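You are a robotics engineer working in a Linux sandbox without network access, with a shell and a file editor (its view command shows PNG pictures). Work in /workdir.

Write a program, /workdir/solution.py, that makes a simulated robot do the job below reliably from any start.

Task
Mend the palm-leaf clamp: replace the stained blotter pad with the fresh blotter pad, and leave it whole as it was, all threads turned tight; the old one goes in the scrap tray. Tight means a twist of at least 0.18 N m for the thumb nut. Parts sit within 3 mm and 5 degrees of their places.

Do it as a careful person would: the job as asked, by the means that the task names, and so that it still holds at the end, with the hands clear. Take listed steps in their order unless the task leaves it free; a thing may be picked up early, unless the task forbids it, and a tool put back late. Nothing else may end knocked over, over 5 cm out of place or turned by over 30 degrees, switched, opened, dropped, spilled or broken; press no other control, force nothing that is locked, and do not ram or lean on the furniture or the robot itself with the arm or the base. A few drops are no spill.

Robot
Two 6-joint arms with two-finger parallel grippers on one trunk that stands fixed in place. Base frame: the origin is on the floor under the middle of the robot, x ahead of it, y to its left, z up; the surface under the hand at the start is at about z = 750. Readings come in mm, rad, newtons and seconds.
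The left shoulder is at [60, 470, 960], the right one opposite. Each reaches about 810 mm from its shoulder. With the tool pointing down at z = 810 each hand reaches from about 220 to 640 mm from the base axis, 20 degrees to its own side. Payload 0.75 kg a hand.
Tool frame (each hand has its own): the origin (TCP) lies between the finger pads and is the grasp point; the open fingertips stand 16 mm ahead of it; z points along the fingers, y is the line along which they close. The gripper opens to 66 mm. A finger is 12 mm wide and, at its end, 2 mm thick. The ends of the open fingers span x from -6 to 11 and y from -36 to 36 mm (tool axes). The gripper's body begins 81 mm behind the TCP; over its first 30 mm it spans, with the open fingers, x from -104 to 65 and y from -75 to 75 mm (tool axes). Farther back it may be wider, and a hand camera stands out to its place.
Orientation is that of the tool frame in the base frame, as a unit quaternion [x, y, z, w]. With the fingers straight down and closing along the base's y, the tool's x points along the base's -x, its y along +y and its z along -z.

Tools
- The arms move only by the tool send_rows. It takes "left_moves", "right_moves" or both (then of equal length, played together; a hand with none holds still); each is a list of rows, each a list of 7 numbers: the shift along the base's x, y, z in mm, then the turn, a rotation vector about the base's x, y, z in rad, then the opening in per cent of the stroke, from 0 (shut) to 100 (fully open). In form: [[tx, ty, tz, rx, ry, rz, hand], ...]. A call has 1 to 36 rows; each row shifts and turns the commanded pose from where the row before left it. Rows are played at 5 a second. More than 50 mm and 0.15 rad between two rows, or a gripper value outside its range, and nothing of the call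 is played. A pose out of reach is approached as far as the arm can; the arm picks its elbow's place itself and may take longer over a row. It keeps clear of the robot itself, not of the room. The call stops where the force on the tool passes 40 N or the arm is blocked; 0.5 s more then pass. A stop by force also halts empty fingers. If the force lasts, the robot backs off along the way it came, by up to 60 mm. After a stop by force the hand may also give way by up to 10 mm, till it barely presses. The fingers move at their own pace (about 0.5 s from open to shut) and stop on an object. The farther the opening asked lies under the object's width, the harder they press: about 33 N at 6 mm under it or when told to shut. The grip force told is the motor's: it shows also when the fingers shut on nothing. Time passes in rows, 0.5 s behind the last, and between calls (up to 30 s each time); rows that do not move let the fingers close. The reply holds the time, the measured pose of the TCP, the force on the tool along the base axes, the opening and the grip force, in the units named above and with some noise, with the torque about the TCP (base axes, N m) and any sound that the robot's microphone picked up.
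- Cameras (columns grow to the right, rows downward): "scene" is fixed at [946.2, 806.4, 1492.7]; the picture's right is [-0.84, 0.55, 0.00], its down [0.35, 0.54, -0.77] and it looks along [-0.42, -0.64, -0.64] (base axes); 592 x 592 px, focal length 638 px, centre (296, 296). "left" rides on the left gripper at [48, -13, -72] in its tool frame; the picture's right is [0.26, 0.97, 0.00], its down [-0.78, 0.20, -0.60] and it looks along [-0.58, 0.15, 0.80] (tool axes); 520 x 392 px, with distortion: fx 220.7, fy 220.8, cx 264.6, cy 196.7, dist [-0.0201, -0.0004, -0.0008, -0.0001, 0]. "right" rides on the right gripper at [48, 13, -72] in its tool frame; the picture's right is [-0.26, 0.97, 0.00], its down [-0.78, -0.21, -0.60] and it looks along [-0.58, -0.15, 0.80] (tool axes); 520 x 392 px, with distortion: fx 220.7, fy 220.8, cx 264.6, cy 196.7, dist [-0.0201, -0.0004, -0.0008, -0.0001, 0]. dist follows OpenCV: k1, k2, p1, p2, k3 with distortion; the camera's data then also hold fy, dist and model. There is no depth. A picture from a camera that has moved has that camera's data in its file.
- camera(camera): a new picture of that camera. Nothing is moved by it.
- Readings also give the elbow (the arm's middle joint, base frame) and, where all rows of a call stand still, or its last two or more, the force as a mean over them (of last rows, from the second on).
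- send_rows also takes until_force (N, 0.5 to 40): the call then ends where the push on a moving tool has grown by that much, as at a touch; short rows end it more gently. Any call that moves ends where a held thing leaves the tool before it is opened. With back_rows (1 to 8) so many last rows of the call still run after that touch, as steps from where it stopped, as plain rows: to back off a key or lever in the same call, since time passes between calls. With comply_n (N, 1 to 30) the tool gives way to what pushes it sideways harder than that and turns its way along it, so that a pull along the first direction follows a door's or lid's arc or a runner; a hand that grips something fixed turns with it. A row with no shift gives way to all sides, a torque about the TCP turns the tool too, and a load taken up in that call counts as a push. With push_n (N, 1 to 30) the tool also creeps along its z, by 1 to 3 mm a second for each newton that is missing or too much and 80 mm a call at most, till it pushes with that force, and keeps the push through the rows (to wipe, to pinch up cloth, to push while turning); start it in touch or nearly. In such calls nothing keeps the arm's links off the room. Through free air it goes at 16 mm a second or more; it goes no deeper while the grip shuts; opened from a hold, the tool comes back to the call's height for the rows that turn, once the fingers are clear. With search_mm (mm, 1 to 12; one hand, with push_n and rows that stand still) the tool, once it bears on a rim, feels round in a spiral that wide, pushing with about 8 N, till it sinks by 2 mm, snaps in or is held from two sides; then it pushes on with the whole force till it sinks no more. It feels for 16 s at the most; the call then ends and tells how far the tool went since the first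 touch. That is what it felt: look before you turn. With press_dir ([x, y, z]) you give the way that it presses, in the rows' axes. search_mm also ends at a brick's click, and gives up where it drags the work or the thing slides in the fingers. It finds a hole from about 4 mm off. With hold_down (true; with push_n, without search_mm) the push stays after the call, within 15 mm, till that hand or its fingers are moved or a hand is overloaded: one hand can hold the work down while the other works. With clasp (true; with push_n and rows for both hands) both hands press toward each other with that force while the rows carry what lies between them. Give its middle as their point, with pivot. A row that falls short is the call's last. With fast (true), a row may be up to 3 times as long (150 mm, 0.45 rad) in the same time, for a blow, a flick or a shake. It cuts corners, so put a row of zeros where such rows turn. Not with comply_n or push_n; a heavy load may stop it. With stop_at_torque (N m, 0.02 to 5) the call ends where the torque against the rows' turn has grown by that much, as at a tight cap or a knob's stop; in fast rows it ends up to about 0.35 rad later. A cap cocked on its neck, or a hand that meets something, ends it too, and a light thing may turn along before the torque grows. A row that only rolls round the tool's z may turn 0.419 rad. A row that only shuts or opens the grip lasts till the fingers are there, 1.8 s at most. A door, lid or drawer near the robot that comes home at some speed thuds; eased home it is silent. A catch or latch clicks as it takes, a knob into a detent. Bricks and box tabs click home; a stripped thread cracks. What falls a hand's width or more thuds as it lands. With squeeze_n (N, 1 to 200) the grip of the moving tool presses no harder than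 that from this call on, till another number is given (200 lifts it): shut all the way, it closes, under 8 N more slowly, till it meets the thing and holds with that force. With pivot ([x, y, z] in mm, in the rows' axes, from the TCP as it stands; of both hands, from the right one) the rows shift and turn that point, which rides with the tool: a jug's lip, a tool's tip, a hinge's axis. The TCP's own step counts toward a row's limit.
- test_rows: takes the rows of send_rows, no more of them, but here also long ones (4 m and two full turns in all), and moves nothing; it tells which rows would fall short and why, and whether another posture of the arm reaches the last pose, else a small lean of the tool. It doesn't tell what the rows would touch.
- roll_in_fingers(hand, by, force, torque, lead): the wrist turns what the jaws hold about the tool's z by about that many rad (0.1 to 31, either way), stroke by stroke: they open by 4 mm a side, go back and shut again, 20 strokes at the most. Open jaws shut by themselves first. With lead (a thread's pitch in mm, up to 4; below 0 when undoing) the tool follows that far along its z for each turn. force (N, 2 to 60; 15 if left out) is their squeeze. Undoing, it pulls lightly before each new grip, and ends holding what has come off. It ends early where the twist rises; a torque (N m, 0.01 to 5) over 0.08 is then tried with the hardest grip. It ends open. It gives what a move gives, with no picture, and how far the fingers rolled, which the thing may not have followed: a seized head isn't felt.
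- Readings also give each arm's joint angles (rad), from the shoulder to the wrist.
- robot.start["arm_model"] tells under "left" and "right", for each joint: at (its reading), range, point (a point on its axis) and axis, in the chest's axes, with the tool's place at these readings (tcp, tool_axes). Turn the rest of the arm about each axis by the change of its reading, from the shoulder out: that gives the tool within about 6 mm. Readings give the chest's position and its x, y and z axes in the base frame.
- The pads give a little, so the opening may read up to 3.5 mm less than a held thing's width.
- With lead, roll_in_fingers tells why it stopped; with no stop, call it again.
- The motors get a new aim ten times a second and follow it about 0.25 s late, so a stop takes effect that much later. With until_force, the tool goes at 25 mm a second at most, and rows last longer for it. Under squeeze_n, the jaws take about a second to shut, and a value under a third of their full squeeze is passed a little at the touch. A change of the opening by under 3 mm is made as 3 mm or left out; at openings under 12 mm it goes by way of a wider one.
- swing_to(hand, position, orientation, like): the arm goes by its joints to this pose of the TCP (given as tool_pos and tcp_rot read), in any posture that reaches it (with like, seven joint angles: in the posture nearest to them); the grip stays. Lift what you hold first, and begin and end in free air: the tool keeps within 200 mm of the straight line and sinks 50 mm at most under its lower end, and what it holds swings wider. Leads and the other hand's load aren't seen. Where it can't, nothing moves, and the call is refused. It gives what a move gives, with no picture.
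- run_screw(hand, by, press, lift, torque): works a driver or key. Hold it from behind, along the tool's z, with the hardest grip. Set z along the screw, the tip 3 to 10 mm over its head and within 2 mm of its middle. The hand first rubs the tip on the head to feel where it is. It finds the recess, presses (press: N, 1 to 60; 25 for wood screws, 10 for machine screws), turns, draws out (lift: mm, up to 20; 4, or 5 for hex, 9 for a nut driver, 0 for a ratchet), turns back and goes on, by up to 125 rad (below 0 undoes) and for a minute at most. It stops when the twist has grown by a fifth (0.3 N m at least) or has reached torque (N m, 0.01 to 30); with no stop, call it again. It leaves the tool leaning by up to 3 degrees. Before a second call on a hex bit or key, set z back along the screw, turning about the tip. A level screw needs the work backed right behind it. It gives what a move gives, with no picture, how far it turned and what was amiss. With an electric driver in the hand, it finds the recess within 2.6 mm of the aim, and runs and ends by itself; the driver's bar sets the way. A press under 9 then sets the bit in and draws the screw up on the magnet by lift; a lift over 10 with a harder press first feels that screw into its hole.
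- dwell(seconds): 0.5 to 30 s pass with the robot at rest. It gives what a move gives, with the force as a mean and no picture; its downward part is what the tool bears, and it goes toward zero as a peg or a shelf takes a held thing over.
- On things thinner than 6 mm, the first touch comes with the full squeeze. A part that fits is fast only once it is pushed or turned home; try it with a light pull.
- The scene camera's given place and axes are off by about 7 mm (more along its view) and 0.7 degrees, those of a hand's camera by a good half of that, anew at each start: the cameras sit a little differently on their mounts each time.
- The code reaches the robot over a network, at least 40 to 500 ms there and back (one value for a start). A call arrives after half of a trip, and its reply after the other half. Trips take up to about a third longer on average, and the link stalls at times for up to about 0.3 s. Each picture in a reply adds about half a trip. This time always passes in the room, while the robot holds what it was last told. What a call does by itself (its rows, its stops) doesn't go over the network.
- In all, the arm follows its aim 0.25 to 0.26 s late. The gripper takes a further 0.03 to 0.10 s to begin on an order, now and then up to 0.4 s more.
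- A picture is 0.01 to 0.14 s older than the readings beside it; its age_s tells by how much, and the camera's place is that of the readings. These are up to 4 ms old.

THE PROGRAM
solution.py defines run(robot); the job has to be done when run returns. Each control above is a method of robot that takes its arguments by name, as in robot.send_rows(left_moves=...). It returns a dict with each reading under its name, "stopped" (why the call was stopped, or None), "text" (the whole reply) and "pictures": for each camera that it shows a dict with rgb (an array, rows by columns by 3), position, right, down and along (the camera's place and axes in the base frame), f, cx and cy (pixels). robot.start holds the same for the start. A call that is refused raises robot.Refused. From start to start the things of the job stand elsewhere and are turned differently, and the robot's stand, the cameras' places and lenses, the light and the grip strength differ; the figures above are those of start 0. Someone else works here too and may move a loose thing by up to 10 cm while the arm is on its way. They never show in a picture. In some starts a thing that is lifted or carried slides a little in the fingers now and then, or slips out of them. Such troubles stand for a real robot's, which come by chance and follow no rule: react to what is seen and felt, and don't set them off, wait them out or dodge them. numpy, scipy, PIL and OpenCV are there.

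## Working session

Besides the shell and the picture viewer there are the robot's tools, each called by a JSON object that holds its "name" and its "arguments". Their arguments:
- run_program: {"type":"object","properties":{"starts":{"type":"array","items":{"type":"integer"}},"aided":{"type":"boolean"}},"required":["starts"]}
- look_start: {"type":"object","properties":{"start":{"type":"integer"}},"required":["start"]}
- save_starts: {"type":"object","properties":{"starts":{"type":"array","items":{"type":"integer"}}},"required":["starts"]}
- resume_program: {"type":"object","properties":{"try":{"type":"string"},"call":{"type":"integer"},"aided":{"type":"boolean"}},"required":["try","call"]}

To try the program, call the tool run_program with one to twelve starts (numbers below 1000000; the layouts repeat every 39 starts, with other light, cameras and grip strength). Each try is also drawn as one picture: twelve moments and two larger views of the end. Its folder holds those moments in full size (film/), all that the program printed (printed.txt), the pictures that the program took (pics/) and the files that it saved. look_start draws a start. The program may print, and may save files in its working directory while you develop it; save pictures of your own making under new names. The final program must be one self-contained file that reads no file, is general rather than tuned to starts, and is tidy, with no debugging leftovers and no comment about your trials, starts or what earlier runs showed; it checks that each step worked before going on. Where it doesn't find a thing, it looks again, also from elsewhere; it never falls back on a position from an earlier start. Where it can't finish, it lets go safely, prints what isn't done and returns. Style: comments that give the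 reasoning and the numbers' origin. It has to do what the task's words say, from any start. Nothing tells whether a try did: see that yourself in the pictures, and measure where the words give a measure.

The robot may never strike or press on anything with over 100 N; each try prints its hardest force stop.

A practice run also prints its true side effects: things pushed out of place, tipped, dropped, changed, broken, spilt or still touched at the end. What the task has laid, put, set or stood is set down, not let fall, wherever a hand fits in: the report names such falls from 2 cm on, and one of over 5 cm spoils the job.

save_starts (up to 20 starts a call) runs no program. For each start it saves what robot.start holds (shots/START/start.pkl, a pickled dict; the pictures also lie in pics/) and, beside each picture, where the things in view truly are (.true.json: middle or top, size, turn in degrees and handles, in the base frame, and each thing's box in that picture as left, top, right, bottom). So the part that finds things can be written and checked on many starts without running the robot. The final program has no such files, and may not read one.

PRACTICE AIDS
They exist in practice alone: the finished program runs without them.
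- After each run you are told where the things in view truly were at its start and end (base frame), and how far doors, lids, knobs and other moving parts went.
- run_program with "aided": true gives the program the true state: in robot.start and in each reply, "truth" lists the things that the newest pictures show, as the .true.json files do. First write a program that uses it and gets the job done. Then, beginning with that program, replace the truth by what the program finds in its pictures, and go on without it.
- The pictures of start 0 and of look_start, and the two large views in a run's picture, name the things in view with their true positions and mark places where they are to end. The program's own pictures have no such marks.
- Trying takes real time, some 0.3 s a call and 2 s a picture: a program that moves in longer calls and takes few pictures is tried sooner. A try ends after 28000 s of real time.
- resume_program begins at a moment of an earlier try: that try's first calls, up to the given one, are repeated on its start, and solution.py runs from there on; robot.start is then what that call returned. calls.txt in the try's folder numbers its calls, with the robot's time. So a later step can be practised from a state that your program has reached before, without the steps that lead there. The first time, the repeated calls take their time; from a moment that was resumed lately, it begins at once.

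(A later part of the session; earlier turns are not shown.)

View /workdir/start0/pics/000_scene.png

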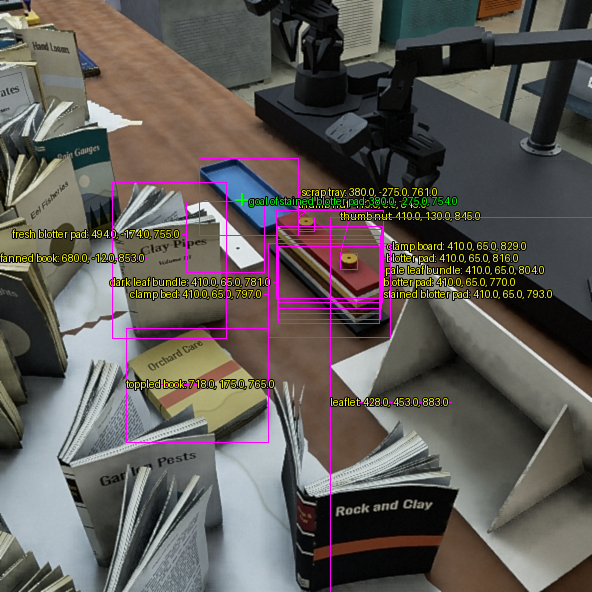

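```bash
cd /workdir; sed -n 1,262p runs/022_start11/printed.txt | cut -c1-200
```

```text
=== #0 t=None STEP find the clamp, the tray and the fresh pad
#0 t=None survey []
#4 t=4.8 search ['clamp']
  #6 see l clamp  [(503, 0.96)] OK [508.4 166.1 750. ] 89.4 true [510.0, 165.0, 797.0] -90.0 0 err [ 1.27 -0.41  0.15 -1.79 -1.23  0.49] 0.2s
#6 t=7.7 calibrate ['left']
  #8 see l clamp  [(503, 0.97)] OK [511.5 159.5 750. ] 88.8 true [510.0, 165.0, 797.0] -90.0 0 err [ 1.19  0.17 -0.46 -1.79 -1.5  -0.12] 0.2s
  #10 see l clamp still [(499, 0.94)] OK [512.4 161.1 750. ] 89.0 true [510.0, 165.0, 797.0] -90.0 0 err [ 1.27  0.32 -0.56 -1.9  -1.43  0.29] 0.7s
  #12 see l clamp still [(137, 0.93)] OK [512.2 161.8 750. ] 89.5 true [510.0, 165.0, 797.0] -90.0 0 err [ 1.39  0.28 -0.55 -2.   -1.35  1.05] 0.3s
  #19 see r clamp still [(566, 0.89)] OK [512.1 161.7 750. ] 89.7 true [510.0, 165.0, 797.0] -90.0 0 err [-0.91  0.46 -0.22 -0.49  0.18  1.21] 0.8s
  #21 see r clamp still [(208, 0.82)] OK [511.8 161.5 750. ] 89.4 true [510.0, 165.0, 797.0] -90.0 0 err [-0.3   0.32 -0.13 -0.99  0.43  2.16] 0.4s
  #23 see r clamp still [(309, 0.87)] OK [511.7 161.4 750. ] 89.5 true [510.0, 165.0, 797.0] -90.0 0 err [-0.29  0.19  0.08 -1.01  0.34  2.09] 0.5s
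#23 t=39.5 search ['scrap tray']
  #25 see r scrap tray  [(162, 0.83)] OK [ 478.8 -180.   750. ] 89.6 true [480.0, -175.0, 761.0] -90.0 0 err [ 0.23  0.54 -1.11 -1.41  1.83  2.47] 0.3s
#25 t=41.4 search ['fresh pad']
  #27 see r fresh pad  [(213, 1.0)] OK [ 612.  -200.9  750. ] 95.8 true [614.0, -194.0, 755.0] -84.0 0 err [ 0.14  0.58 -1.21 -1.24  1.93  2.42] 0.1s
=== #27 t=43.1 STEP take the left nut off
#27 t=43.1 unscrew ['left', 'left nut']
  #30 see l left nut  [(60, 1.0)] OK [514.7 225.8 837.2] -0.0 true [510.0, 230.0, 845.0] -90.0 0 err [ 1.39  0.28 -0.55 -2.   -1.35  1.06] 0.0s
     down 0 [ 0.9  3.2 -1. ] [ 0.3 -0.1  0.2] F [0.2, -0.5, 2.3] r 526
     down 0 [-0.4  0.6 -0.2] [-0.3  0.1  0.2] F [1.0, -0.5, 4.3] r 526
     down 0 [0.9 1.3 0.2] [ 0.2 -0.2 -0.3] F [1.5, -0.1, 2.1] r 526
     down 0 [-0.5  0.  -0. ] [-0.1  0.2 -0.1] F [1.3, -0.3, 3.8] r 526
  #35 see l left nut  [(60, 1.0)] OK [514.9 225.7 837.1] -0.0 true [510.0, 230.0, 845.0] -90.0 0 err [ 1.39  0.28 -0.57 -2.   -1.36  1.06] 0.0s
     down 6 [0.1 0.  0. ] [-0.2  0.1  0.5] F [1.9, -1.5, 3.4] r 526
     sweep [-2.5 -0.8 -1.2] [ 0.2  0.3 -0.4] F [6.5, -3.9, 2.2] Mz -0.1 gap 27.0
     sweep [-0.9  0.5 -0.5] [0.1 0.1 0.3] F [-0.6, 0.8, -1.1] Mz 0.0 gap 50.0
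     sweep [-1.  -0.7 -0.2] [ 0.  -0.  -0.4] F [-2.6, 1.8, 0.2] Mz -0.04 gap 26.9
     sweep [-0.9  0.2 -0.6] [0.  0.1 0.3] F [-4.0, 2.1, -1.0] Mz 0.04 gap 49.9
     sweep [-1.5 -0.7 -0.3] [ 0.   0.1 -0.9] F [-5.5, 1.1, 0.0] Mz -0.07 gap 26.9
     sweep [-0.5 -0.4 -0.1] [-0.1  0.1  0.1] F [-5.8, 2.8, -1.5] Mz 0.01 gap 49.8
  #50 see l left nut  [(60, 1.0)] OK [514.9 225.9 838.5] 0.0 true [510.0, 230.0, 846.0] 84.0 0 err [ 1.39  0.29 -0.58 -2.01 -1.36  1.06] 0.0s
     sweep [-3.  -0.9  0.4] [ 0.3  0.5 -0.7] F [-5.8, 2.2, 3.6] Mz -0.04 gap 25.2
     sweep [ 1.  -1.2  0.9] [-0.3 -0.3 -0.2] F [2.8, -2.2, -0.3] Mz 0.04 gap 49.2
     sweep [-3.1 -1.   1.4] [ 0.3  0.4 -0.5] F [-7.3, 2.6, 1.0] Mz 0.02 gap 25.1
     sweep [0.1 0.3 2.5] [ 0.  -0.  -0.2] F [-4.9, 2.8, 0.4] Mz 0.02 gap 50.1
     sweep [-2.2 -0.9  2.6] [ 0.2  0.3 -0.6] F [-3.8, 1.5, 7.3] Mz -0.01 gap 25.1
     sweep [ 0.3 -0.5  2.1] [-0.2 -0.3  0.2] F [-7.3, 3.7, -0.5] Mz 0.01 gap 49.1
  #63 see l left nut  [(60, 1.0)] OK [515.  226.  839.9] 0.0 true [510.0, 230.0, 848.0] -112.0 0 err [ 1.4   0.29 -0.58 -2.02 -1.37  1.07] 0.0s
     sweep [-2.4 -0.9  2.6] [ 0.3  0.3 -0.7] F [-0.9, 0.5, 9.1] Mz -0.05 gap 25.1
     sweep [ 1.2 -0.5  2.6] [-0.2 -0.3  0.2] F [-2.4, 0.8, 0.5] Mz 0.0 gap 50.1
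     sweep [-3.3 -0.9  2.9] [ 0.4  0.5 -0.6] F [-11.9, 4.3, 6.1] Mz -0.04 gap 25.1
     sweep [ 0.7 -0.6  1.5] [-0.1 -0.4  0.1] F [-3.6, 1.5, 0.3] Mz -0.01 gap 49.1
     sweep [-2.2 -0.7  1.5] [ 0.2  0.3 -0.8] F [-5.5, 2.3, 5.9] Mz -0.03 gap 25.1
     sweep [0.  0.5 0.4] [ 0.1 -0.2 -0.2] F [-4.1, 2.6, 0.4] Mz 0.0 gap 50.1
  #76 see l left nut  [(60, 1.0)] OK [514.9 226.1 841.5] 0.0 true [510.0, 230.0, 849.0] 66.0 0 err [ 1.4   0.29 -0.59 -2.02 -1.37  1.08] 0.0s
     sweep [-2.2 -0.8  0.9] [ 0.2  0.4 -0.6] F [-11.3, 4.2, 2.2] Mz -0.09 gap 25.2
     sweep [-0.1  0.1  0.4] [ 0.  0. -0.] F [-6.3, 3.3, 0.4] Mz -0.02 gap 49.2
     sweep [-1.3 -0.7  0.7] [ 0.1  0.4 -0.5] F [-10.3, 4.0, 0.3] Mz 0.01 gap 25.1
     sweep [ 0.5 -0.2 -0.4] [-0.1 -0.1 -0.3] F [4.3, -2.1, 0.3] Mz -0.02 gap 50.1
     sweep [-2.1 -0.4 -0.5] [ 0.3  0.4 -0.4] F [-5.2, 2.0, 0.6] Mz -0.03 gap 25.2
     pull True [-0.7  0.4  5. ] grip 26.1
  #89 hold left nut [(40, 1.0)] gap 25.2 moved [-1.1  0.1 -0.7] [-0.1  0.2 -0. ] at [511.4 227.2 860.5] tilt [ 1.6 -0.8] true [508.0, 232.0, 861.0] -113.0 2
#89 t=161.8 set_down ['left']
  #91 hold left nut [(40, 1.0)] gap 25.2 moved [-0.4 -0.2  0.7] [ 0.1 -0.1 -0. ] at [415.2 220.7 782.6] tilt [ 0.1 -0. ] true [411.0, 225.0, 781.0] 157.0 0
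     down 0 [0.4 0.9 0.7] [-0.1 -0.3  0.1] F [1.3, -0.3, 2.9] r 434
     down 13 [-2.3  0.   1.3] [0.1 0.6 0.1] F [-1.6, 1.6, 9.3] r 434
  #98 see l left nut  [(60, 1.0)] OK [412.  221.4 751.1] -89.5 true [408.0, 224.0, 758.0] 157.0 0 err [ 1.4   0.3  -0.59 -2.03 -1.37  1.1 ] 0.0s
=== #98 t=177.5 STEP take the right nut off
#98 t=177.5 unscrew ['left', 'right nut']
  #100 see l right nut  [(60, 1.0)] OK [510.9  97.8 838.4] -0.0 true [510.0, 101.0, 845.0] -90.0 0 err [ 1.4   0.33 -0.6  -2.04 -1.36  1.12] 0.0s
     down 0 [ 0.  -2.  -0.7] [-0.3 -0.2  0.2] F [0.1, 0.1, 3.5] r 580
     down 0 [-0.  -0.1 -1.3] [-0.2  0.  -0.2] F [-2.8, 2.7, 1.9] r 580
  #103 see l right nut  [(60, 1.0)] OK [511.   97.  837.6] -0.0 true [510.0, 101.0, 845.0] -90.0 0 err [ 1.41  0.34 -0.58 -2.05 -1.36  1.14] 0.0s
     down 6 [ 0.5 -0.3  0.6] [-0.  -0.1 -0.2] F [2.4, -1.4, 3.1] r 580
     sweep [-0.2 -1.4  2.8] [ 0.  -0.2 -0.4] F [-12.2, 10.1, 1.8] Mz -0.05 gap 26.8
     sweep [-0.9 -0.4 -0.1] [ 0.   0.1 -0.1] F [-11.9, 9.8, -1.0] Mz 0.01 gap 49.8
     sweep [-2.5 -1.9  0. ] [ 0.2  0.1 -0.5] F [-11.6, 10.3, -0.3] Mz -0.07 gap 25.5
     sweep [-0.7 -0.7  0.8] [-0.1  0.1  0. ] F [-12.8, 9.7, -1.6] Mz 0.03 gap 49.4
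     sweep [-0.6 -1.6  1.1] [ 0.2 -0.  -0.5] F [-11.7, 8.5, 0.2] Mz -0.05 gap 25.2
     sweep [-0.  -0.  -0.5] [ 0.1 -0.1 -0.1] F [-1.3, 0.5, 1.7] Mz -0.07 gap 49.2
  #118 see l right nut  [(60, 1.0)] OK [511.   96.9 838. ] 0.0 true [510.0, 101.0, 845.0] 166.0 0 err [ 1.41  0.34 -0.56 -2.07 -1.35  1.14] 0.0s
     sweep [-1.1 -1.4 -0.4] [ 0.2  0.2 -0.4] F [-12.5, 9.7, 0.0] Mz -0.02 gap 25.1
     sweep [-0.   0.3  0. ] [ 0.   0.  -0.2] F [-12.4, 8.8, -0.3] Mz 0.02 gap 49.1
     sweep [-1.  -1.2  0.9] [ 0.3  0.3 -0.2] F [-13.6, 10.5, -0.1] Mz -0.04 gap 25.1
     sweep [-0.  -0.1  0.7] [ 0.2 -0.1  0. ] F [-13.3, 10.3, -0.9] Mz 0.01 gap 50.1
     sweep [-0.4 -1.2  1. ] [ 0.1  0.1 -0.4] F [-12.9, 9.8, 0.6] Mz -0.04 gap 25.1
     sweep [-0.1  0.1  0. ] [-0.  0.  0.] F [-10.3, 7.6, -0.2] Mz 0.02 gap 49.1
  #131 see l right nut  [(60, 1.0)] OK [511.   97.2 838.8] 0.0 true [510.0, 101.0, 846.0] 74.0 0 err [ 1.41  0.34 -0.55 -2.08 -1.35  1.16] 0.0s
     sweep [-0.9 -1.7  0. ] [ 0.1  0.2 -0.2] F [-12.4, 10.5, -0.6] Mz -0.05 gap 25.1
     sweep [ 0.4 -0.7  0.3] [ 0.2 -0.1  0.4] F [-12.6, 9.2, -0.3] Mz 0.02 gap 50.1
     sweep [-0.2 -1.5  0.9] [ 0.1  0.1 -0.4] F [-12.3, 9.6, -0.2] Mz -0.02 gap 25.1
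     sweep [0.6 0.5 0.3] [-0.1  0.1 -0.1] F [-12.9, 9.2, 0.2] Mz 0.02 gap 49.1
     sweep [-1.3 -1.4  0.7] [ 0.1  0.3 -0.2] F [-13.2, 10.4, 0.5] Mz -0.06 gap 25.1
     sweep [1.  0.2 0.2] [-0.1  0.1 -0.1] F [-12.7, 8.8, -0.1] Mz 0.03 gap 50.1
  #144 see l right nut  [(60, 1.0)] OK [511.1  97.2 839.5] 0.0 true [510.0, 101.0, 847.0] -17.0 0 err [ 1.42  0.33 -0.53 -2.09 -1.34  1.16] 0.0s
     sweep [-1.3 -1.4  0.4] [ 0.1  0.1 -0.5] F [-5.8, 4.8, 0.9] Mz -0.06 gap 25.1
     sweep [-0.2 -0.5  0.7] [ 0.  -0.1 -0.1] F [-12.2, 8.3, -0.3] Mz 0.01 gap 49.1
     sweep [-0.9 -1.4  1. ] [ 0.  -0.1 -0.5] F [-12.6, 10.8, 1.2] Mz -0.06 gap 25.1
     sweep [-0.  -0.1  0.1] [0.  0.2 0.2] F [-12.8, 10.3, -0.2] Mz 0.03 gap 50.1
     sweep [-0.1 -1.2 -0.2] [ 0.1 -0.3 -0.6] F [-7.3, 4.1, 0.7] Mz -0.07 gap 25.1
     sweep [0.6 0.4 0.2] [-0.4 -0.1 -0.1] F [-13.1, 9.1, -1.5] Mz 0.02 gap 49.1
  #157 see l right nut  [(60, 1.0)] OK [511.   97.3 840.1] 0.0 true [510.0, 101.0, 848.0] -108.0 0 err [ 1.42  0.33 -0.52 -2.1  -1.34  1.17] 0.0s
     sweep [-1.4 -1.8  0.6] [ 0.2 -0.1 -0.3] F [-12.0, 10.6, 1.0] Mz -0.07 gap 25.1
     sweep [ 0.3 -0.3 -0.5] [-0.1 -0.1  0. ] F [-12.0, 9.7, -0.3] Mz 0.04 gap 50.1
     sweep [-0.9 -1.2  0.1] [ 0.2  0.1 -0.5] F [-8.8, 6.9, 0.9] Mz -0.04 gap 25.1
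     sweep [0.5 0.2 0.4] [ 0.2 -0.1  0.1] F [-13.1, 9.7, -1.6] Mz 0.01 gap 49.1
     sweep [-1.3 -1.5  0.7] [ 0.1 -0.1 -0.8] F [-11.9, 9.5, 0.5] Mz -0.09 gap 25.1
     sweep [-0.2  0.2  0.4] [ 0.1 -0.2 -0.1] F [-12.3, 9.0, -0.9] Mz 0.0 gap 50.1
  #170 see l right nut  [(60, 1.0)] OK [510.8  97.2 840.7] 0.0 true [510.0, 101.0, 848.0] 162.0 0 err [ 1.42  0.32 -0.5  -2.11 -1.34  1.17] 0.0s
     sweep [-1.1 -1.4  0.9] [ 0.1  0.1 -0.6] F [-13.1, 9.9, -0.8] Mz -0.1 gap 25.1
     sweep [ 0.5  0.8 -0.6] [0.1 0.  0.4] F [-13.7, 9.1, 0.9] Mz 0.02 gap 49.1
     sweep [-1.3 -1.5  0.4] [ 0.2  0.1 -0.9] F [-11.9, 10.2, 0.9] Mz -0.07 gap 25.1
     sweep [-0.4 -0.3  0.5] [-0.  -0.  -0.2] F [-11.9, 8.9, -0.8] Mz 0.01 gap 50.1
     sweep [-0.8 -1.3  0.8] [ 0.1  0.2 -0.6] F [-12.4, 10.4, 0.9] Mz -0.06 gap 25.2
     sweep [0.3 0.1 0.4] [-0.2  0.3 -0.1] F [-13.5, 9.4, -0.6] Mz 0.04 gap 49.2
  #183 see l right nut  [(60, 1.0)] OK [510.8  97.4 841.4] 0.0 true [510.0, 101.0, 849.0] 71.0 0 err [ 1.42  0.31 -0.49 -2.12 -1.34  1.17] 0.0s
     sweep [-1.1 -1.3  1.2] [ 0.3 -0.  -0.3] F [-14.1, 10.2, 1.0] Mz -0.04 gap 25.1
     sweep [0.6 0.5 0.2] [-0.  -0.2  0.1] F [-10.6, 7.9, 0.3] Mz 0.0 gap 49.1
     sweep [-1.1 -1.3  0.8] [ 0.2 -0.1 -0.5] F [-10.1, 8.4, 0.4] Mz -0.06 gap 25.1
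     sweep [-0.2 -0.6  0.2] [ 0.1  0.1 -0.1] F [-14.1, 8.6, -0.6] Mz -0.02 gap 50.1
     sweep [-1.3 -1.2  0.8] [ 0.1 -0.  -0.4] F [-5.4, 3.2, 1.4] Mz -0.04 gap 25.2
     sweep [0.  0.7 0.3] [0.1 0.  0.4] F [-12.7, 9.2, -0.8] Mz 0.03 gap 49.2
  #196 see l right nut  [(60, 1.0)] OK [511.   97.3 842.3] 0.0 true [510.0, 101.0, 850.0] -19.0 0 err [ 1.42  0.31 -0.48 -2.13 -1.34  1.18] 0.0s
     sweep [-1.5 -1.2  0.3] [ 0.1  0.2 -0.5] F [-10.5, 8.2, 0.5] Mz -0.02 gap 25.1
     sweep [-0.3  0.1 -0.3] [ 0.2 -0.2 -0.1] F [-13.6, 9.0, -0.2] Mz 0.04 gap 49.1
     sweep [-1.3 -1.  -0.1] [ 0.2  0.3 -0.6] F [-9.7, 7.3, 0.3] Mz 0.0 gap 25.1
     sweep [-0.4 -0.1  0.1] [ 0.1 -0.1 -0.3] F [-12.9, 9.8, -1.6] Mz 0.04 gap 49.1
     sweep [-0.5 -1.   0.6] [-0.1  0.2 -0.3] F [-4.9, 2.3, 1.7] Mz 0.03 gap 25.1
     pull True [ 0.4 -0.2  9.8] grip 29.5
  #209 hold right nut [(41, 1.0)] gap 25.1 moved [ 0.6  0.1 -0.8] [-0.1  0.3  0. ] at [512.   96.  872.6] tilt [ 0.8 -0. ] true [511.0, 100.0, 873.0] -109.0 1
#209 t=414.5 set_down ['left']
  #211 hold right nut [(39, 1.0)] gap 25.1 moved [-0.4 -0.2  0.8] [-0.  -0.2 -0. ] at [411.4 177.3 787.6] tilt [0.  0.5] true [409.0, 181.0, 787.0] 156.0 0
     down 0 [ 0.2 -0.6 -0.1] [ 0.1 -0.2  0.3] F [1.5, -0.1, 2.9] r 444
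     down 13 [-0.2 -0.4  1. ] [-0.1  0.   0.3] F [-0.9, 1.7, 8.3] r 444
  #218 see l right nut  [(60, 1.0)] OK [409.4 176.7 750.6] -94.9 true [407.0, 179.0, 758.0] 157.0 0 err [ 1.42  0.31 -0.47 -2.13 -1.34  1.17] 0.0s
=== #218 t=430.1 STEP take the board off
#218 t=430.1 take_plate ['left', 'board']
  #220 see l clamp  [(144, 0.88)] OK [512.9 163.2 750. ] 89.2 true [510.0, 166.0, 797.0] -90.0 0 err [ 1.41  0.3  -0.58 -2.04 -1.34  1.13] 0.3s
     down 0 [ 0.  -2.  -0.7] [-0.1 -0.1 -0.1] F [0.8, -0.9, 3.1] r 545
     down 0 [-1.  -1.1  0.1] [-0.2  0.3  0.4] F [-0.6, -0.3, 2.7] r 545
     down 0 [ 0.1 -0.2  0.2] [ 0.  -0.1  0. ] F [1.8, 0.2, 3.7] r 545
  #224 see l clamp  [(136, 0.92)] OK [513.2 163.3 750. ] 89.2 true [510.0, 166.0, 797.0] -90.0 0 err [ 1.42  0.3  -0.57 -2.09 -1.31  1.17] 0.3s
     down 17 [ 0.4 -0.2  0. ] [-0.2 -0.2  0.1] F [1.0, -0.6, 3.8] r 545
  #229 hold board [(116, 0.98)] gap 53.3 moved [-1.3 -0.1 -0.2] [-0.1 -0.1  0. ] at [511.1 162.8 859.6] tilt [ 0.7 -0.5] true [508.0, 167.0, 859.0] -90.0 1
#229 t=448.0 set_down ['left']
  #231 hold board [(116, 1.0)] gap 53.3 moved [ 0.1 -0.   0.1] [ 0. -0. -0.] at [349.6 265.5 786. ] tilt [-0.   0.1] true [345.0, 269.0, 786.0] -90.0 0
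     down 0 [ 0.4 -0.4 -0.3] [0.  0.  0.3] F [1.6, 0.1, 1.8] r 342
     down 13 [-0.8  0.4  0.5] [-0.   0.   0.2] F [0.4, 0.3, 7.6] r 342
  #238 see l board  [(130, 1.0)] OK [350.7 265.7 750. ] 90.3 true [344.0, 269.0, 758.0] -89.0 0 err [ 1.43  0.39 -0.89 -2.1  -1.2   1.32] 0.1s
=== #238 t=462.1 STEP take the top pad off
#238 t=462.1 take_plate ['left', 'top pad']
  #240 see l clamp  [(178, 0.97)] OK [513.4 161.4 750. ] 89.9 true [510.0, 166.0, 797.0] -90.0 0 err [ 1.42  0.62 -1.05 -1.97 -1.06  1.34] 0.1s
     down 0 [ 0.5 -1.5 -0.7] [-0.3  0.   0.1] F [2.4, -1.1, 3.4] r 543
     down 0 [1.  0.2 2. ] [ 0.1  0.  -0.4] F [0.7, 0.2, 2.2] r 543
     down 0 [ 0.3  0.  -0.4] [-0.1 -0.1  0.3] F [-4.6, 2.3, 1.4] r 543
  #244 see l clamp  [(155, 0.93)] OK [513.5 161.1 750. ] 89.8 true [510.0, 166.0, 797.0] -90.0 0 err [ 1.41  0.58 -1.01 -1.92 -1.08  1.3 ] 0.3s
     down 11 [-0.2 -1.1  1.2] [ 0.1 -0.  -0. ] F [1.9, -0.9, 3.3] r 543
  #249 hold top pad [(116, 0.97)] gap 49.0 moved [-1.5  0.   0.3] [ 0.2 -0.   0.2] at [511.6 160.9 860.7] tilt [ 0.6 -0.5] true [509.0, 166.0, 860.0] -90.0 1
#249 t=481.1 set_down ['left']
  #251 hold top pad [(119, 1.0)] gap 49.0 moved [ 0.1 -0.   0.1] [-0.  -0.1  0. ] at [354.4 263.5 802.9] tilt [-0.8 -0.1] true [348.0, 268.0, 803.0] -90.0 1
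     down 0 [ 1.7 -0.5 -0. ] [-0.4 -0.3 -0. ] F [0.3, 0.4, 2.9] r 346
     down 0 [ 0.6 -0.5 -0.7] [ 0.1  0.2 -0.3] F [0.3, -1.0, 2.2] r 346
     down 13 [0.6 0.3 0.9] [-0.1 -0.   0.1] F [0.9, -0.9, 8.4] r 346
  #259 see l top pad  [(125, 0.97)] OK [349.4 268.3 766. ] 90.3 true [345.0, 270.0, 771.0] -89.0 0 err [ 1.41  0.46 -0.67 -1.9  -1.24  1.17] 0.1s
=== #259 t=497.3 STEP take the pale bundle off
#259 t=497.3 take_plate ['left', 'pale bundle']
  #261 see l clamp  [(179, 0.97)] OK [511.9 161.5 750. ] 89.7 true [510.0, 166.0, 797.0] -90.0 0 err [ 1.41  0.44 -0.64 -1.84 -1.21  1.13] 0.1s
     down 0 [ 2.5 -0.4  2.3] [-0.2 -0.7  0. ] F [0.4, 0.0, 3.1] r 540
     down 0 [0.8 0.1 0.3] [ 0.2 -0.3  0. ] F [1.2, -0.6, 2.8] r 540
  #264 see l clamp  [(158, 0.94)] OK [512.  161.6 750. ] 89.7 true [510.0, 166.0, 797.0] -90.0 0 err [ 1.41  0.38 -0.6  -1.86 -1.22  1.12] 0.3s
     down 14 [ 0.  -0.6  0.8] [ 0.1 -0.  -0.2] F [1.2, -0.8, 4.0] r 541
  #269 hold pale bundle [(116, 0.98)] gap 49.2 moved [-1.4 -0.2 -0. ] [0.4 0.1 0.3] at [510.5 162.2 860.9] tilt [ 1.2 -0.1] true [508.0, 167.0, 861.0] -90.0 1
#269 t=514.9 set_down ['left']
  #271 hold pale bundle [(117, 0.99)] gap 49.2 moved [0.1 0.  0.1] [ 0.1 -0.1  0. ] at [352.3 267.4 814.4] tilt [-0.7  0.3] true [348.0, 270.0, 815.0] -89.0 1
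     down 0 [-1.   0.5 -2.2] [0.2 0.2 0.3] F [2.3, 0.0, 2.6] r 343
     down 0 [-0.2  0.3  0. ] [0.  0.1 0.1] F [1.7, 0.0, 1.5] r 343
     down 13 [-0.6 -0.1  0.6] [ 0.1  0.2 -0.1] F [1.0, 0.7, 8.9] r 343
  #279 see l pale bundle  [(128, 0.99)] OK [348.1 269.5 776. ] 90.2 true [344.0, 272.0, 782.0] -89.0 0 err [ 1.41  0.36 -0.54 -1.85 -1.26  1.09] 0.1s
=== #279 t=531.2 STEP put the stained pad into the scrap tray
#279 t=531.2 take_plate ['left', 'stained pad']
  #281 see l clamp  [(164, 0.87)] OK [510.5 161.7 750. ] 89.9 true [510.0, 166.0, 797.0] -90.0 0 err [ 1.43  0.36 -0.54 -1.91 -1.27  1.11] 0.3s
     down 0 [-0.5  0.  -0.7] [-0.1  0.2 -0.3] F [1.0, -0.4, 2.9] r 538
  #283 see l clamp  [(167, 0.94)] OK [510.8 161.3 750. ] 89.9 true [510.0, 166.0, 797.0] -90.0 0 err [ 1.45  0.31 -0.51 -1.95 -1.28  1.1 ] 0.3s
     down 11 [-0.5 -0.9  0.4] [-0.3 -0.  -0.1] F [0.9, -0.8, 3.0] r 538
  #288 hold stained pad [(111, 0.94)] gap 49.2 moved [-0.6  0.2  0.2] [ 0.  -0.1 -0.2] at [509.  162.5 857.9] tilt [ 0.5 -0.7] true [507.0, 167.0, 858.0] -90.0 1
#288 t=546.8 set_down ['left']
  #290 hold stained pad [(117, 1.0)] gap 49.2 moved [-0.  -0.2 -0.3] [0.3 0.1 0. ] at [331.2 -19.9 780.2] tilt [ 0.3 -0.1] true [333.0, -17.0, 778.0] -90.0 0
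     down 0 [-0.  -0.4 -0.9] [ 0.1 -0.3 -0.2] F [-0.6, 0.8, 1.5] r 542
     down 13 [-0.4 -0.4  2.9] [-0.2  0.1  0.1] F [0.7, -0.8, 8.9] r 542
  #297 see l stained pad  [(129, 1.0)] OK [334.  -18.7 750. ] 90.2 true [336.0, -17.0, 755.0] -89.0 0 err [ 1.45  0.42 -0.47 -1.95 -1.27  1.11] 0.1s
#297 t=561.1 take_plate ['right', 'stained pad']
  #300 see r stained pad  [(127, 1.0)] OK [334.3 -17.6 750. ] 90.7 true [336.0, -17.0, 755.0] -89.0 0 err [ 0.12  0.78 -1.33 -1.26  1.83  2.36] 0.1s
     down 0 [ 1.2  0.  -1. ] [-0.1 -0.3  0.4] F [1.1, 1.5, 3.1] r 512
     down 0 [ 0.4  0.3 -0.3] [-0.2  0.1  0. ] F [1.3, 1.4, 2.6] r 512
  #303 see r stained pad  [(125, 1.0)] OK [335.  -16.6 750. ] 90.7 true [336.0, -17.0, 755.0] -89.0 0 err [ 0.06  0.86 -1.39 -1.22  1.71  2.24] 0.1s
     down 11 [-1.2  0.8  0.5] [-0.   0.2 -0.2] F [1.1, 1.1, 3.0] r 513
  #308 hold stained pad [(115, 1.0)] gap 49.2 moved [-0.2 -0.4  0.2] [ 0.2 -0.3 -1. ] at [332.  -18.4 775.7] tilt [0.7 0.3] true [331.0, -19.0, 775.0] -90.0 0
#308 t=583.4 set_down ['right', 'scrap tray']
  #310 see r scrap tray  [(81, 0.97)] OK [ 481.4 -174.8  750. ] 90.2 true [480.0, -175.0, 761.0] -90.0 0 err [ 0.11  0.79 -1.41 -1.36  1.58  2.29] 0.1s
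  #312 hold stained pad [(111, 0.97)] gap 49.2 moved [ 0. -0.  0.] [0.1 0.1 0. ] at [ 481.8 -174.6  801.2] tilt [ 0.2 -0.1] true [480.0, -174.0, 802.0] -90.0 0
     down 0 [-1.  -0.6 -3. ] [ 0.  -0.1  0.1] F [1.4, 0.3, 2.6] r 506
     down 0 [-0.4 -0.6 -0.9] [-0.  0. -0.] F [1.6, 0.0, 2.0] r 506
  #315 see r scrap tray  [(61, 0.91)] OK [ 480.7 -177.5  750. ] 89.9 true [480.0, -175.0, 761.0] -90.0 0 err [ 0.06  0.76 -1.52 -1.22  1.65  2.24] 0.2s
     down 26 [0.3 0.6 1. ] [0.1 0.  0. ] F [3.1, 1.0, 7.4] r 503
  #321 see r stained pad  [(126, 1.0)] OK [ 478.7 -177.4  754. ] 89.9 true [478.0, -176.0, 759.0] -90.0 0 err [ 0.06  0.76 -1.51 -1.22  1.64  2.24] 0.1s
=== #321 t=602.1 STEP put the fresh pad on
#321 t=602.1 take_plate ['right', 'fresh pad']
  #323 see r fresh pad  [(140, 1.0)] OK [ 611.9 -197.4  750. ] 96.2 true [614.0, -194.0, 755.0] -84.0 0 err [ 0.03  0.79 -1.62 -1.08  1.74  2.22] 0.1s
     down 0 [-0.1 -0.4 -1.7] [-0.1 -0.  -0.4] F [-1.4, -0.7, 3.0] r 585
     down 0 [-0.4 -0.8  0.3] [0.1 0.1 0.2] F [-2.4, -1.4, 3.1] r 585
  #326 see r fresh pad  [(141, 1.0)] OK [ 612. -197.  750.] 96.2 true [614.0, -194.0, 755.0] -84.0 0 err [ 0.03  0.79 -1.62 -1.08  1.73  2.21] 0.1s
     down 11 [-0.7  0.8  0.7] [ 0.  -0.   0.1] F [-2.9, -1.0, 3.0] r 585
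  #331 hold fresh pad [(132, 1.0)] gap 49.5 moved [ 0.1 -0.9 -0.2] [-0.   0.  -0.7] at [ 611.5 -197.   776. ] tilt [0.5 0.1] true [612.0, -194.0, 778.0] -85.0 0
#331 t=617.0 set_down ['right']
  #333 hold fresh pad [(132, 1.0)] gap 49.5 moved [ 0. -0.  0.] [-0.2 -0.   0. ] at [334.5 -18.7 784.5] tilt [-0.5 -0.3] true [333.0, -22.0, 783.0] -90.0 1
     down 0 [ 1.  -0.2  0.6] [ 0.2 -0.1 -0.4] F [-0.3, 1.6, 2.4] r 427
     down 13 [-0.3  0.3  2.2] [ 0.4 -0.  -0. ] F [0.0, -1.1, 8.5] r 427
  #340 see r fresh pad  [(138, 1.0)] OK [332.4 -21.8 750. ] 89.9 true [334.0, -23.0, 755.0] -90.0 0 err [ 0.02  0.89 -1.35 -1.07  1.69  2.19] 0.1s
#340 t=632.0 sight_posts ['left']
  #343 see l clamp  [(223, 0.96)] OK [510.9 161.4 750. ] 89.8 true [510.0, 166.0, 797.0] -90.0 0 err [ 1.5   0.37 -0.59 -1.91 -1.27  1.13] 0.1s
     posts [ 0.   -0.05 -0.31] [510.9 161.4] 89.47
  #345 see l clamp  [(215, 0.95)] OK [510.9 160.6 750. ] 89.7 true [510.0, 166.0, 797.0] -90.0 0 err [ 1.56  0.36 -0.6  -1.92 -1.31  1.14] 0.1s
     posts [-0.1  -0.15 -0.31] [511.1 160.5] 89.38
  #347 see l clamp  [(214, 0.94)] OK [511.1 159.9 750. ] 89.7 true [510.0, 166.0, 797.0] -90.0 0 err [ 1.61  0.37 -0.61 -1.92 -1.32  1.15] 0.3s
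     posts [ 0.   -0.05 -0.22] [511.2 159.9] 89.45
#347 t=645.3 take_plate ['left', 'fresh pad']
  #349 see l fresh pad  [(128, 0.96)] OK [330.4 -25.5 750. ] 89.2 true [334.0, -23.0, 755.0] -90.0 0 err [ 1.62  0.62 -0.62 -1.87 -1.35  1.18] 0.1s
     down 0 [ 1.2  0.7 -1.1] [0.2 0.1 0.3] F [1.1, -0.1, 2.0] r 547
     down 0 [ 1.5  0.3 -0.3] [-0.3 -0.2 -0. ] F [0.6, -1.3, 2.6] r 547
     down 0 [-0.2  0.8 -0.4] [-0.  0. -0.] F [0.4, -1.6, 2.6] r 547
  #353 see l fresh pad  [(129, 1.0)] OK [330.5 -26.5 750. ] 89.2 true [334.0, -23.0, 755.0] -90.0 0 err [ 1.61  0.61 -0.62 -1.87 -1.38  1.18] 0.1s
     down 11 [-0.4  0.   0.1] [0.  0.1 0. ] F [2.1, -1.6, 2.3] r 548
  #358 hold fresh pad [(119, 1.0)] gap 49.0 moved [-0.8 -0.1  0.4] [0.3 0.2 0.3] at [327.9 -25.6 774.3] tilt [ 0.9 -0.6] true [331.0, -23.0, 776.0] -90.0 1
#358 t=663.3 put_on_posts ['left', 'fresh pad']
  #360 hold fresh pad [(119, 1.0)] gap 49.0 moved [-0.1 -0.  -0.1] [-0.   0.1 -0. ] at [512.  161.2 867.5] tilt [ 0.1 -0. ] true [511.0, 167.0, 867.0] -90.0 0
     down 0 [ 0.8  1.2 -0. ] [-0.1  0.2  0. ] F [-0.7, 1.2, 2.6] r 547
     down 0 [-0.1  0.3 -0.4] [-0.1  0.1  0. ] F [0.5, 0.0, 2.3] r 547
     down 10 [-0.9 -1.4  0.2] [-0.3  0.1  0.1] F [1.3, -0.4, 2.6] r 547
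  #364 hold fresh pad [(119, 1.0)] gap 49.0 moved [-0.  0.  0.] [ 0.1 -0.1 -0. ] at [510.3 158.4 842.3] tilt [0.1 0.2] true [509.0, 165.0, 842.0] -90.0 0
  #366 hold fresh pad [(114, 0.96)] gap 49.0 moved [-0.   0.   0.1] [0.2 0.  0. ] at [510.8 159.  793.2] tilt [0.1 0. ] true [509.0, 166.0, 793.0] -90.0 0
  #371 see l clamp  [(227, 0.98)] OK [510.3 160.1 750. ] 89.3 true [510.0, 166.0, 797.0] -90.0 0 err [ 1.62  0.38 -0.59 -1.91 -1.33  1.15] 0.1s
=== #371 t=684.1 STEP put the pale bundle on
#371 t=684.1 sight_posts ['left']
  #373 see l clamp  [(199, 0.93)] OK [509.9 160.6 750. ] 89.3 true [510.0, 166.0, 797.0] -90.0 0 err [ 1.62  0.39 -0.55 -1.87 -1.37  1.13] 0.3s
     posts [ 0.   -0.65  0.13] [510.6 160.6] 89.39
  #375 see l clamp  [(185, 0.91)] OK [509.7 160.  750. ] 89.3 true [510.0, 166.0, 797.0] -90.0 0 err [ 1.62  0.42 -0.55 -1.85 -1.38  1.13] 0.3s
     posts [ 0.   -0.75  0.04] [510.5 160. ] 89.32
  #377 see l clamp  [(185, 0.9)] OK [509.7 160.  750. ] 89.3 true [510.0, 166.0, 797.0] -90.0 0 err [ 1.63  0.41 -0.54 -1.84 -1.38  1.13] 0.3s
     posts [-0.1  -0.65  0.13] [510.4 159.9] 89.38
#377 t=689.7 take_plate ['left', 'pale bundle']
  #379 see l pale bundle  [(128, 0.98)] OK [347.6 268.2 776. ] 90.1 true [344.0, 272.0, 782.0] -89.0 0 err [ 1.63  0.41 -0.58 -1.83 -1.38  1.14] 0.1s
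     down 0 [-0.   0.6 -1.7] [-0.1  0.1  0.3] F [-1.9, 0.1, 1.4] r 343
     down 0 [ 0.8 -1.  -0.6] [ 0.2 -0.3  0.1] F [1.3, 0.4, 3.4] r 343
     down 0 [ 0.4 -0.7  0.1] [ 0.  -0.1  0.1] F [0.8, -0.3, 3.7] r 343
  #383 see l pale bundle  [(129, 1.0)] OK [347.8 267.9 776. ] 89.9 true [344.0, 272.0, 782.0] -89.0 0 err [ 1.63  0.25 -0.48 -1.88 -1.43  1.08] 0.1s
     down 14 [0.1 0.7 0. ] [-0.1  0.4  0. ] F [1.8, -1.0, 3.1] r 344
  #388 hold pale bundle [(119, 1.0)] gap 49.2 moved [-1.2 -0.3  0.1] [0.  0.2 0.4] at [345.9 267.2 807.8] tilt [0.2 0.1] true [342.0, 272.0, 808.0] -89.0 0
#388 t=707.8 put_on_posts ['left', 'pale bundle']
   STOP stopped in row 5 (left hand): the held thing left the tool; the commanded pose is now the measured one
Trying again: the left arm was stopped: stopped in row 5 (left hand): the held thing left the tool; the commanded pose is now the measured one.
#389 t=710.2 recover []
END 713.9
Traceback (most recent call last):
  File "solution.py", line 1471, in run
    try: _run(_Rob(robot))
         ~~~~^^^^^^^^^^^^^
  File "solution.py", line 1460, in _run
    if _CK is None: return orig(robot)
```

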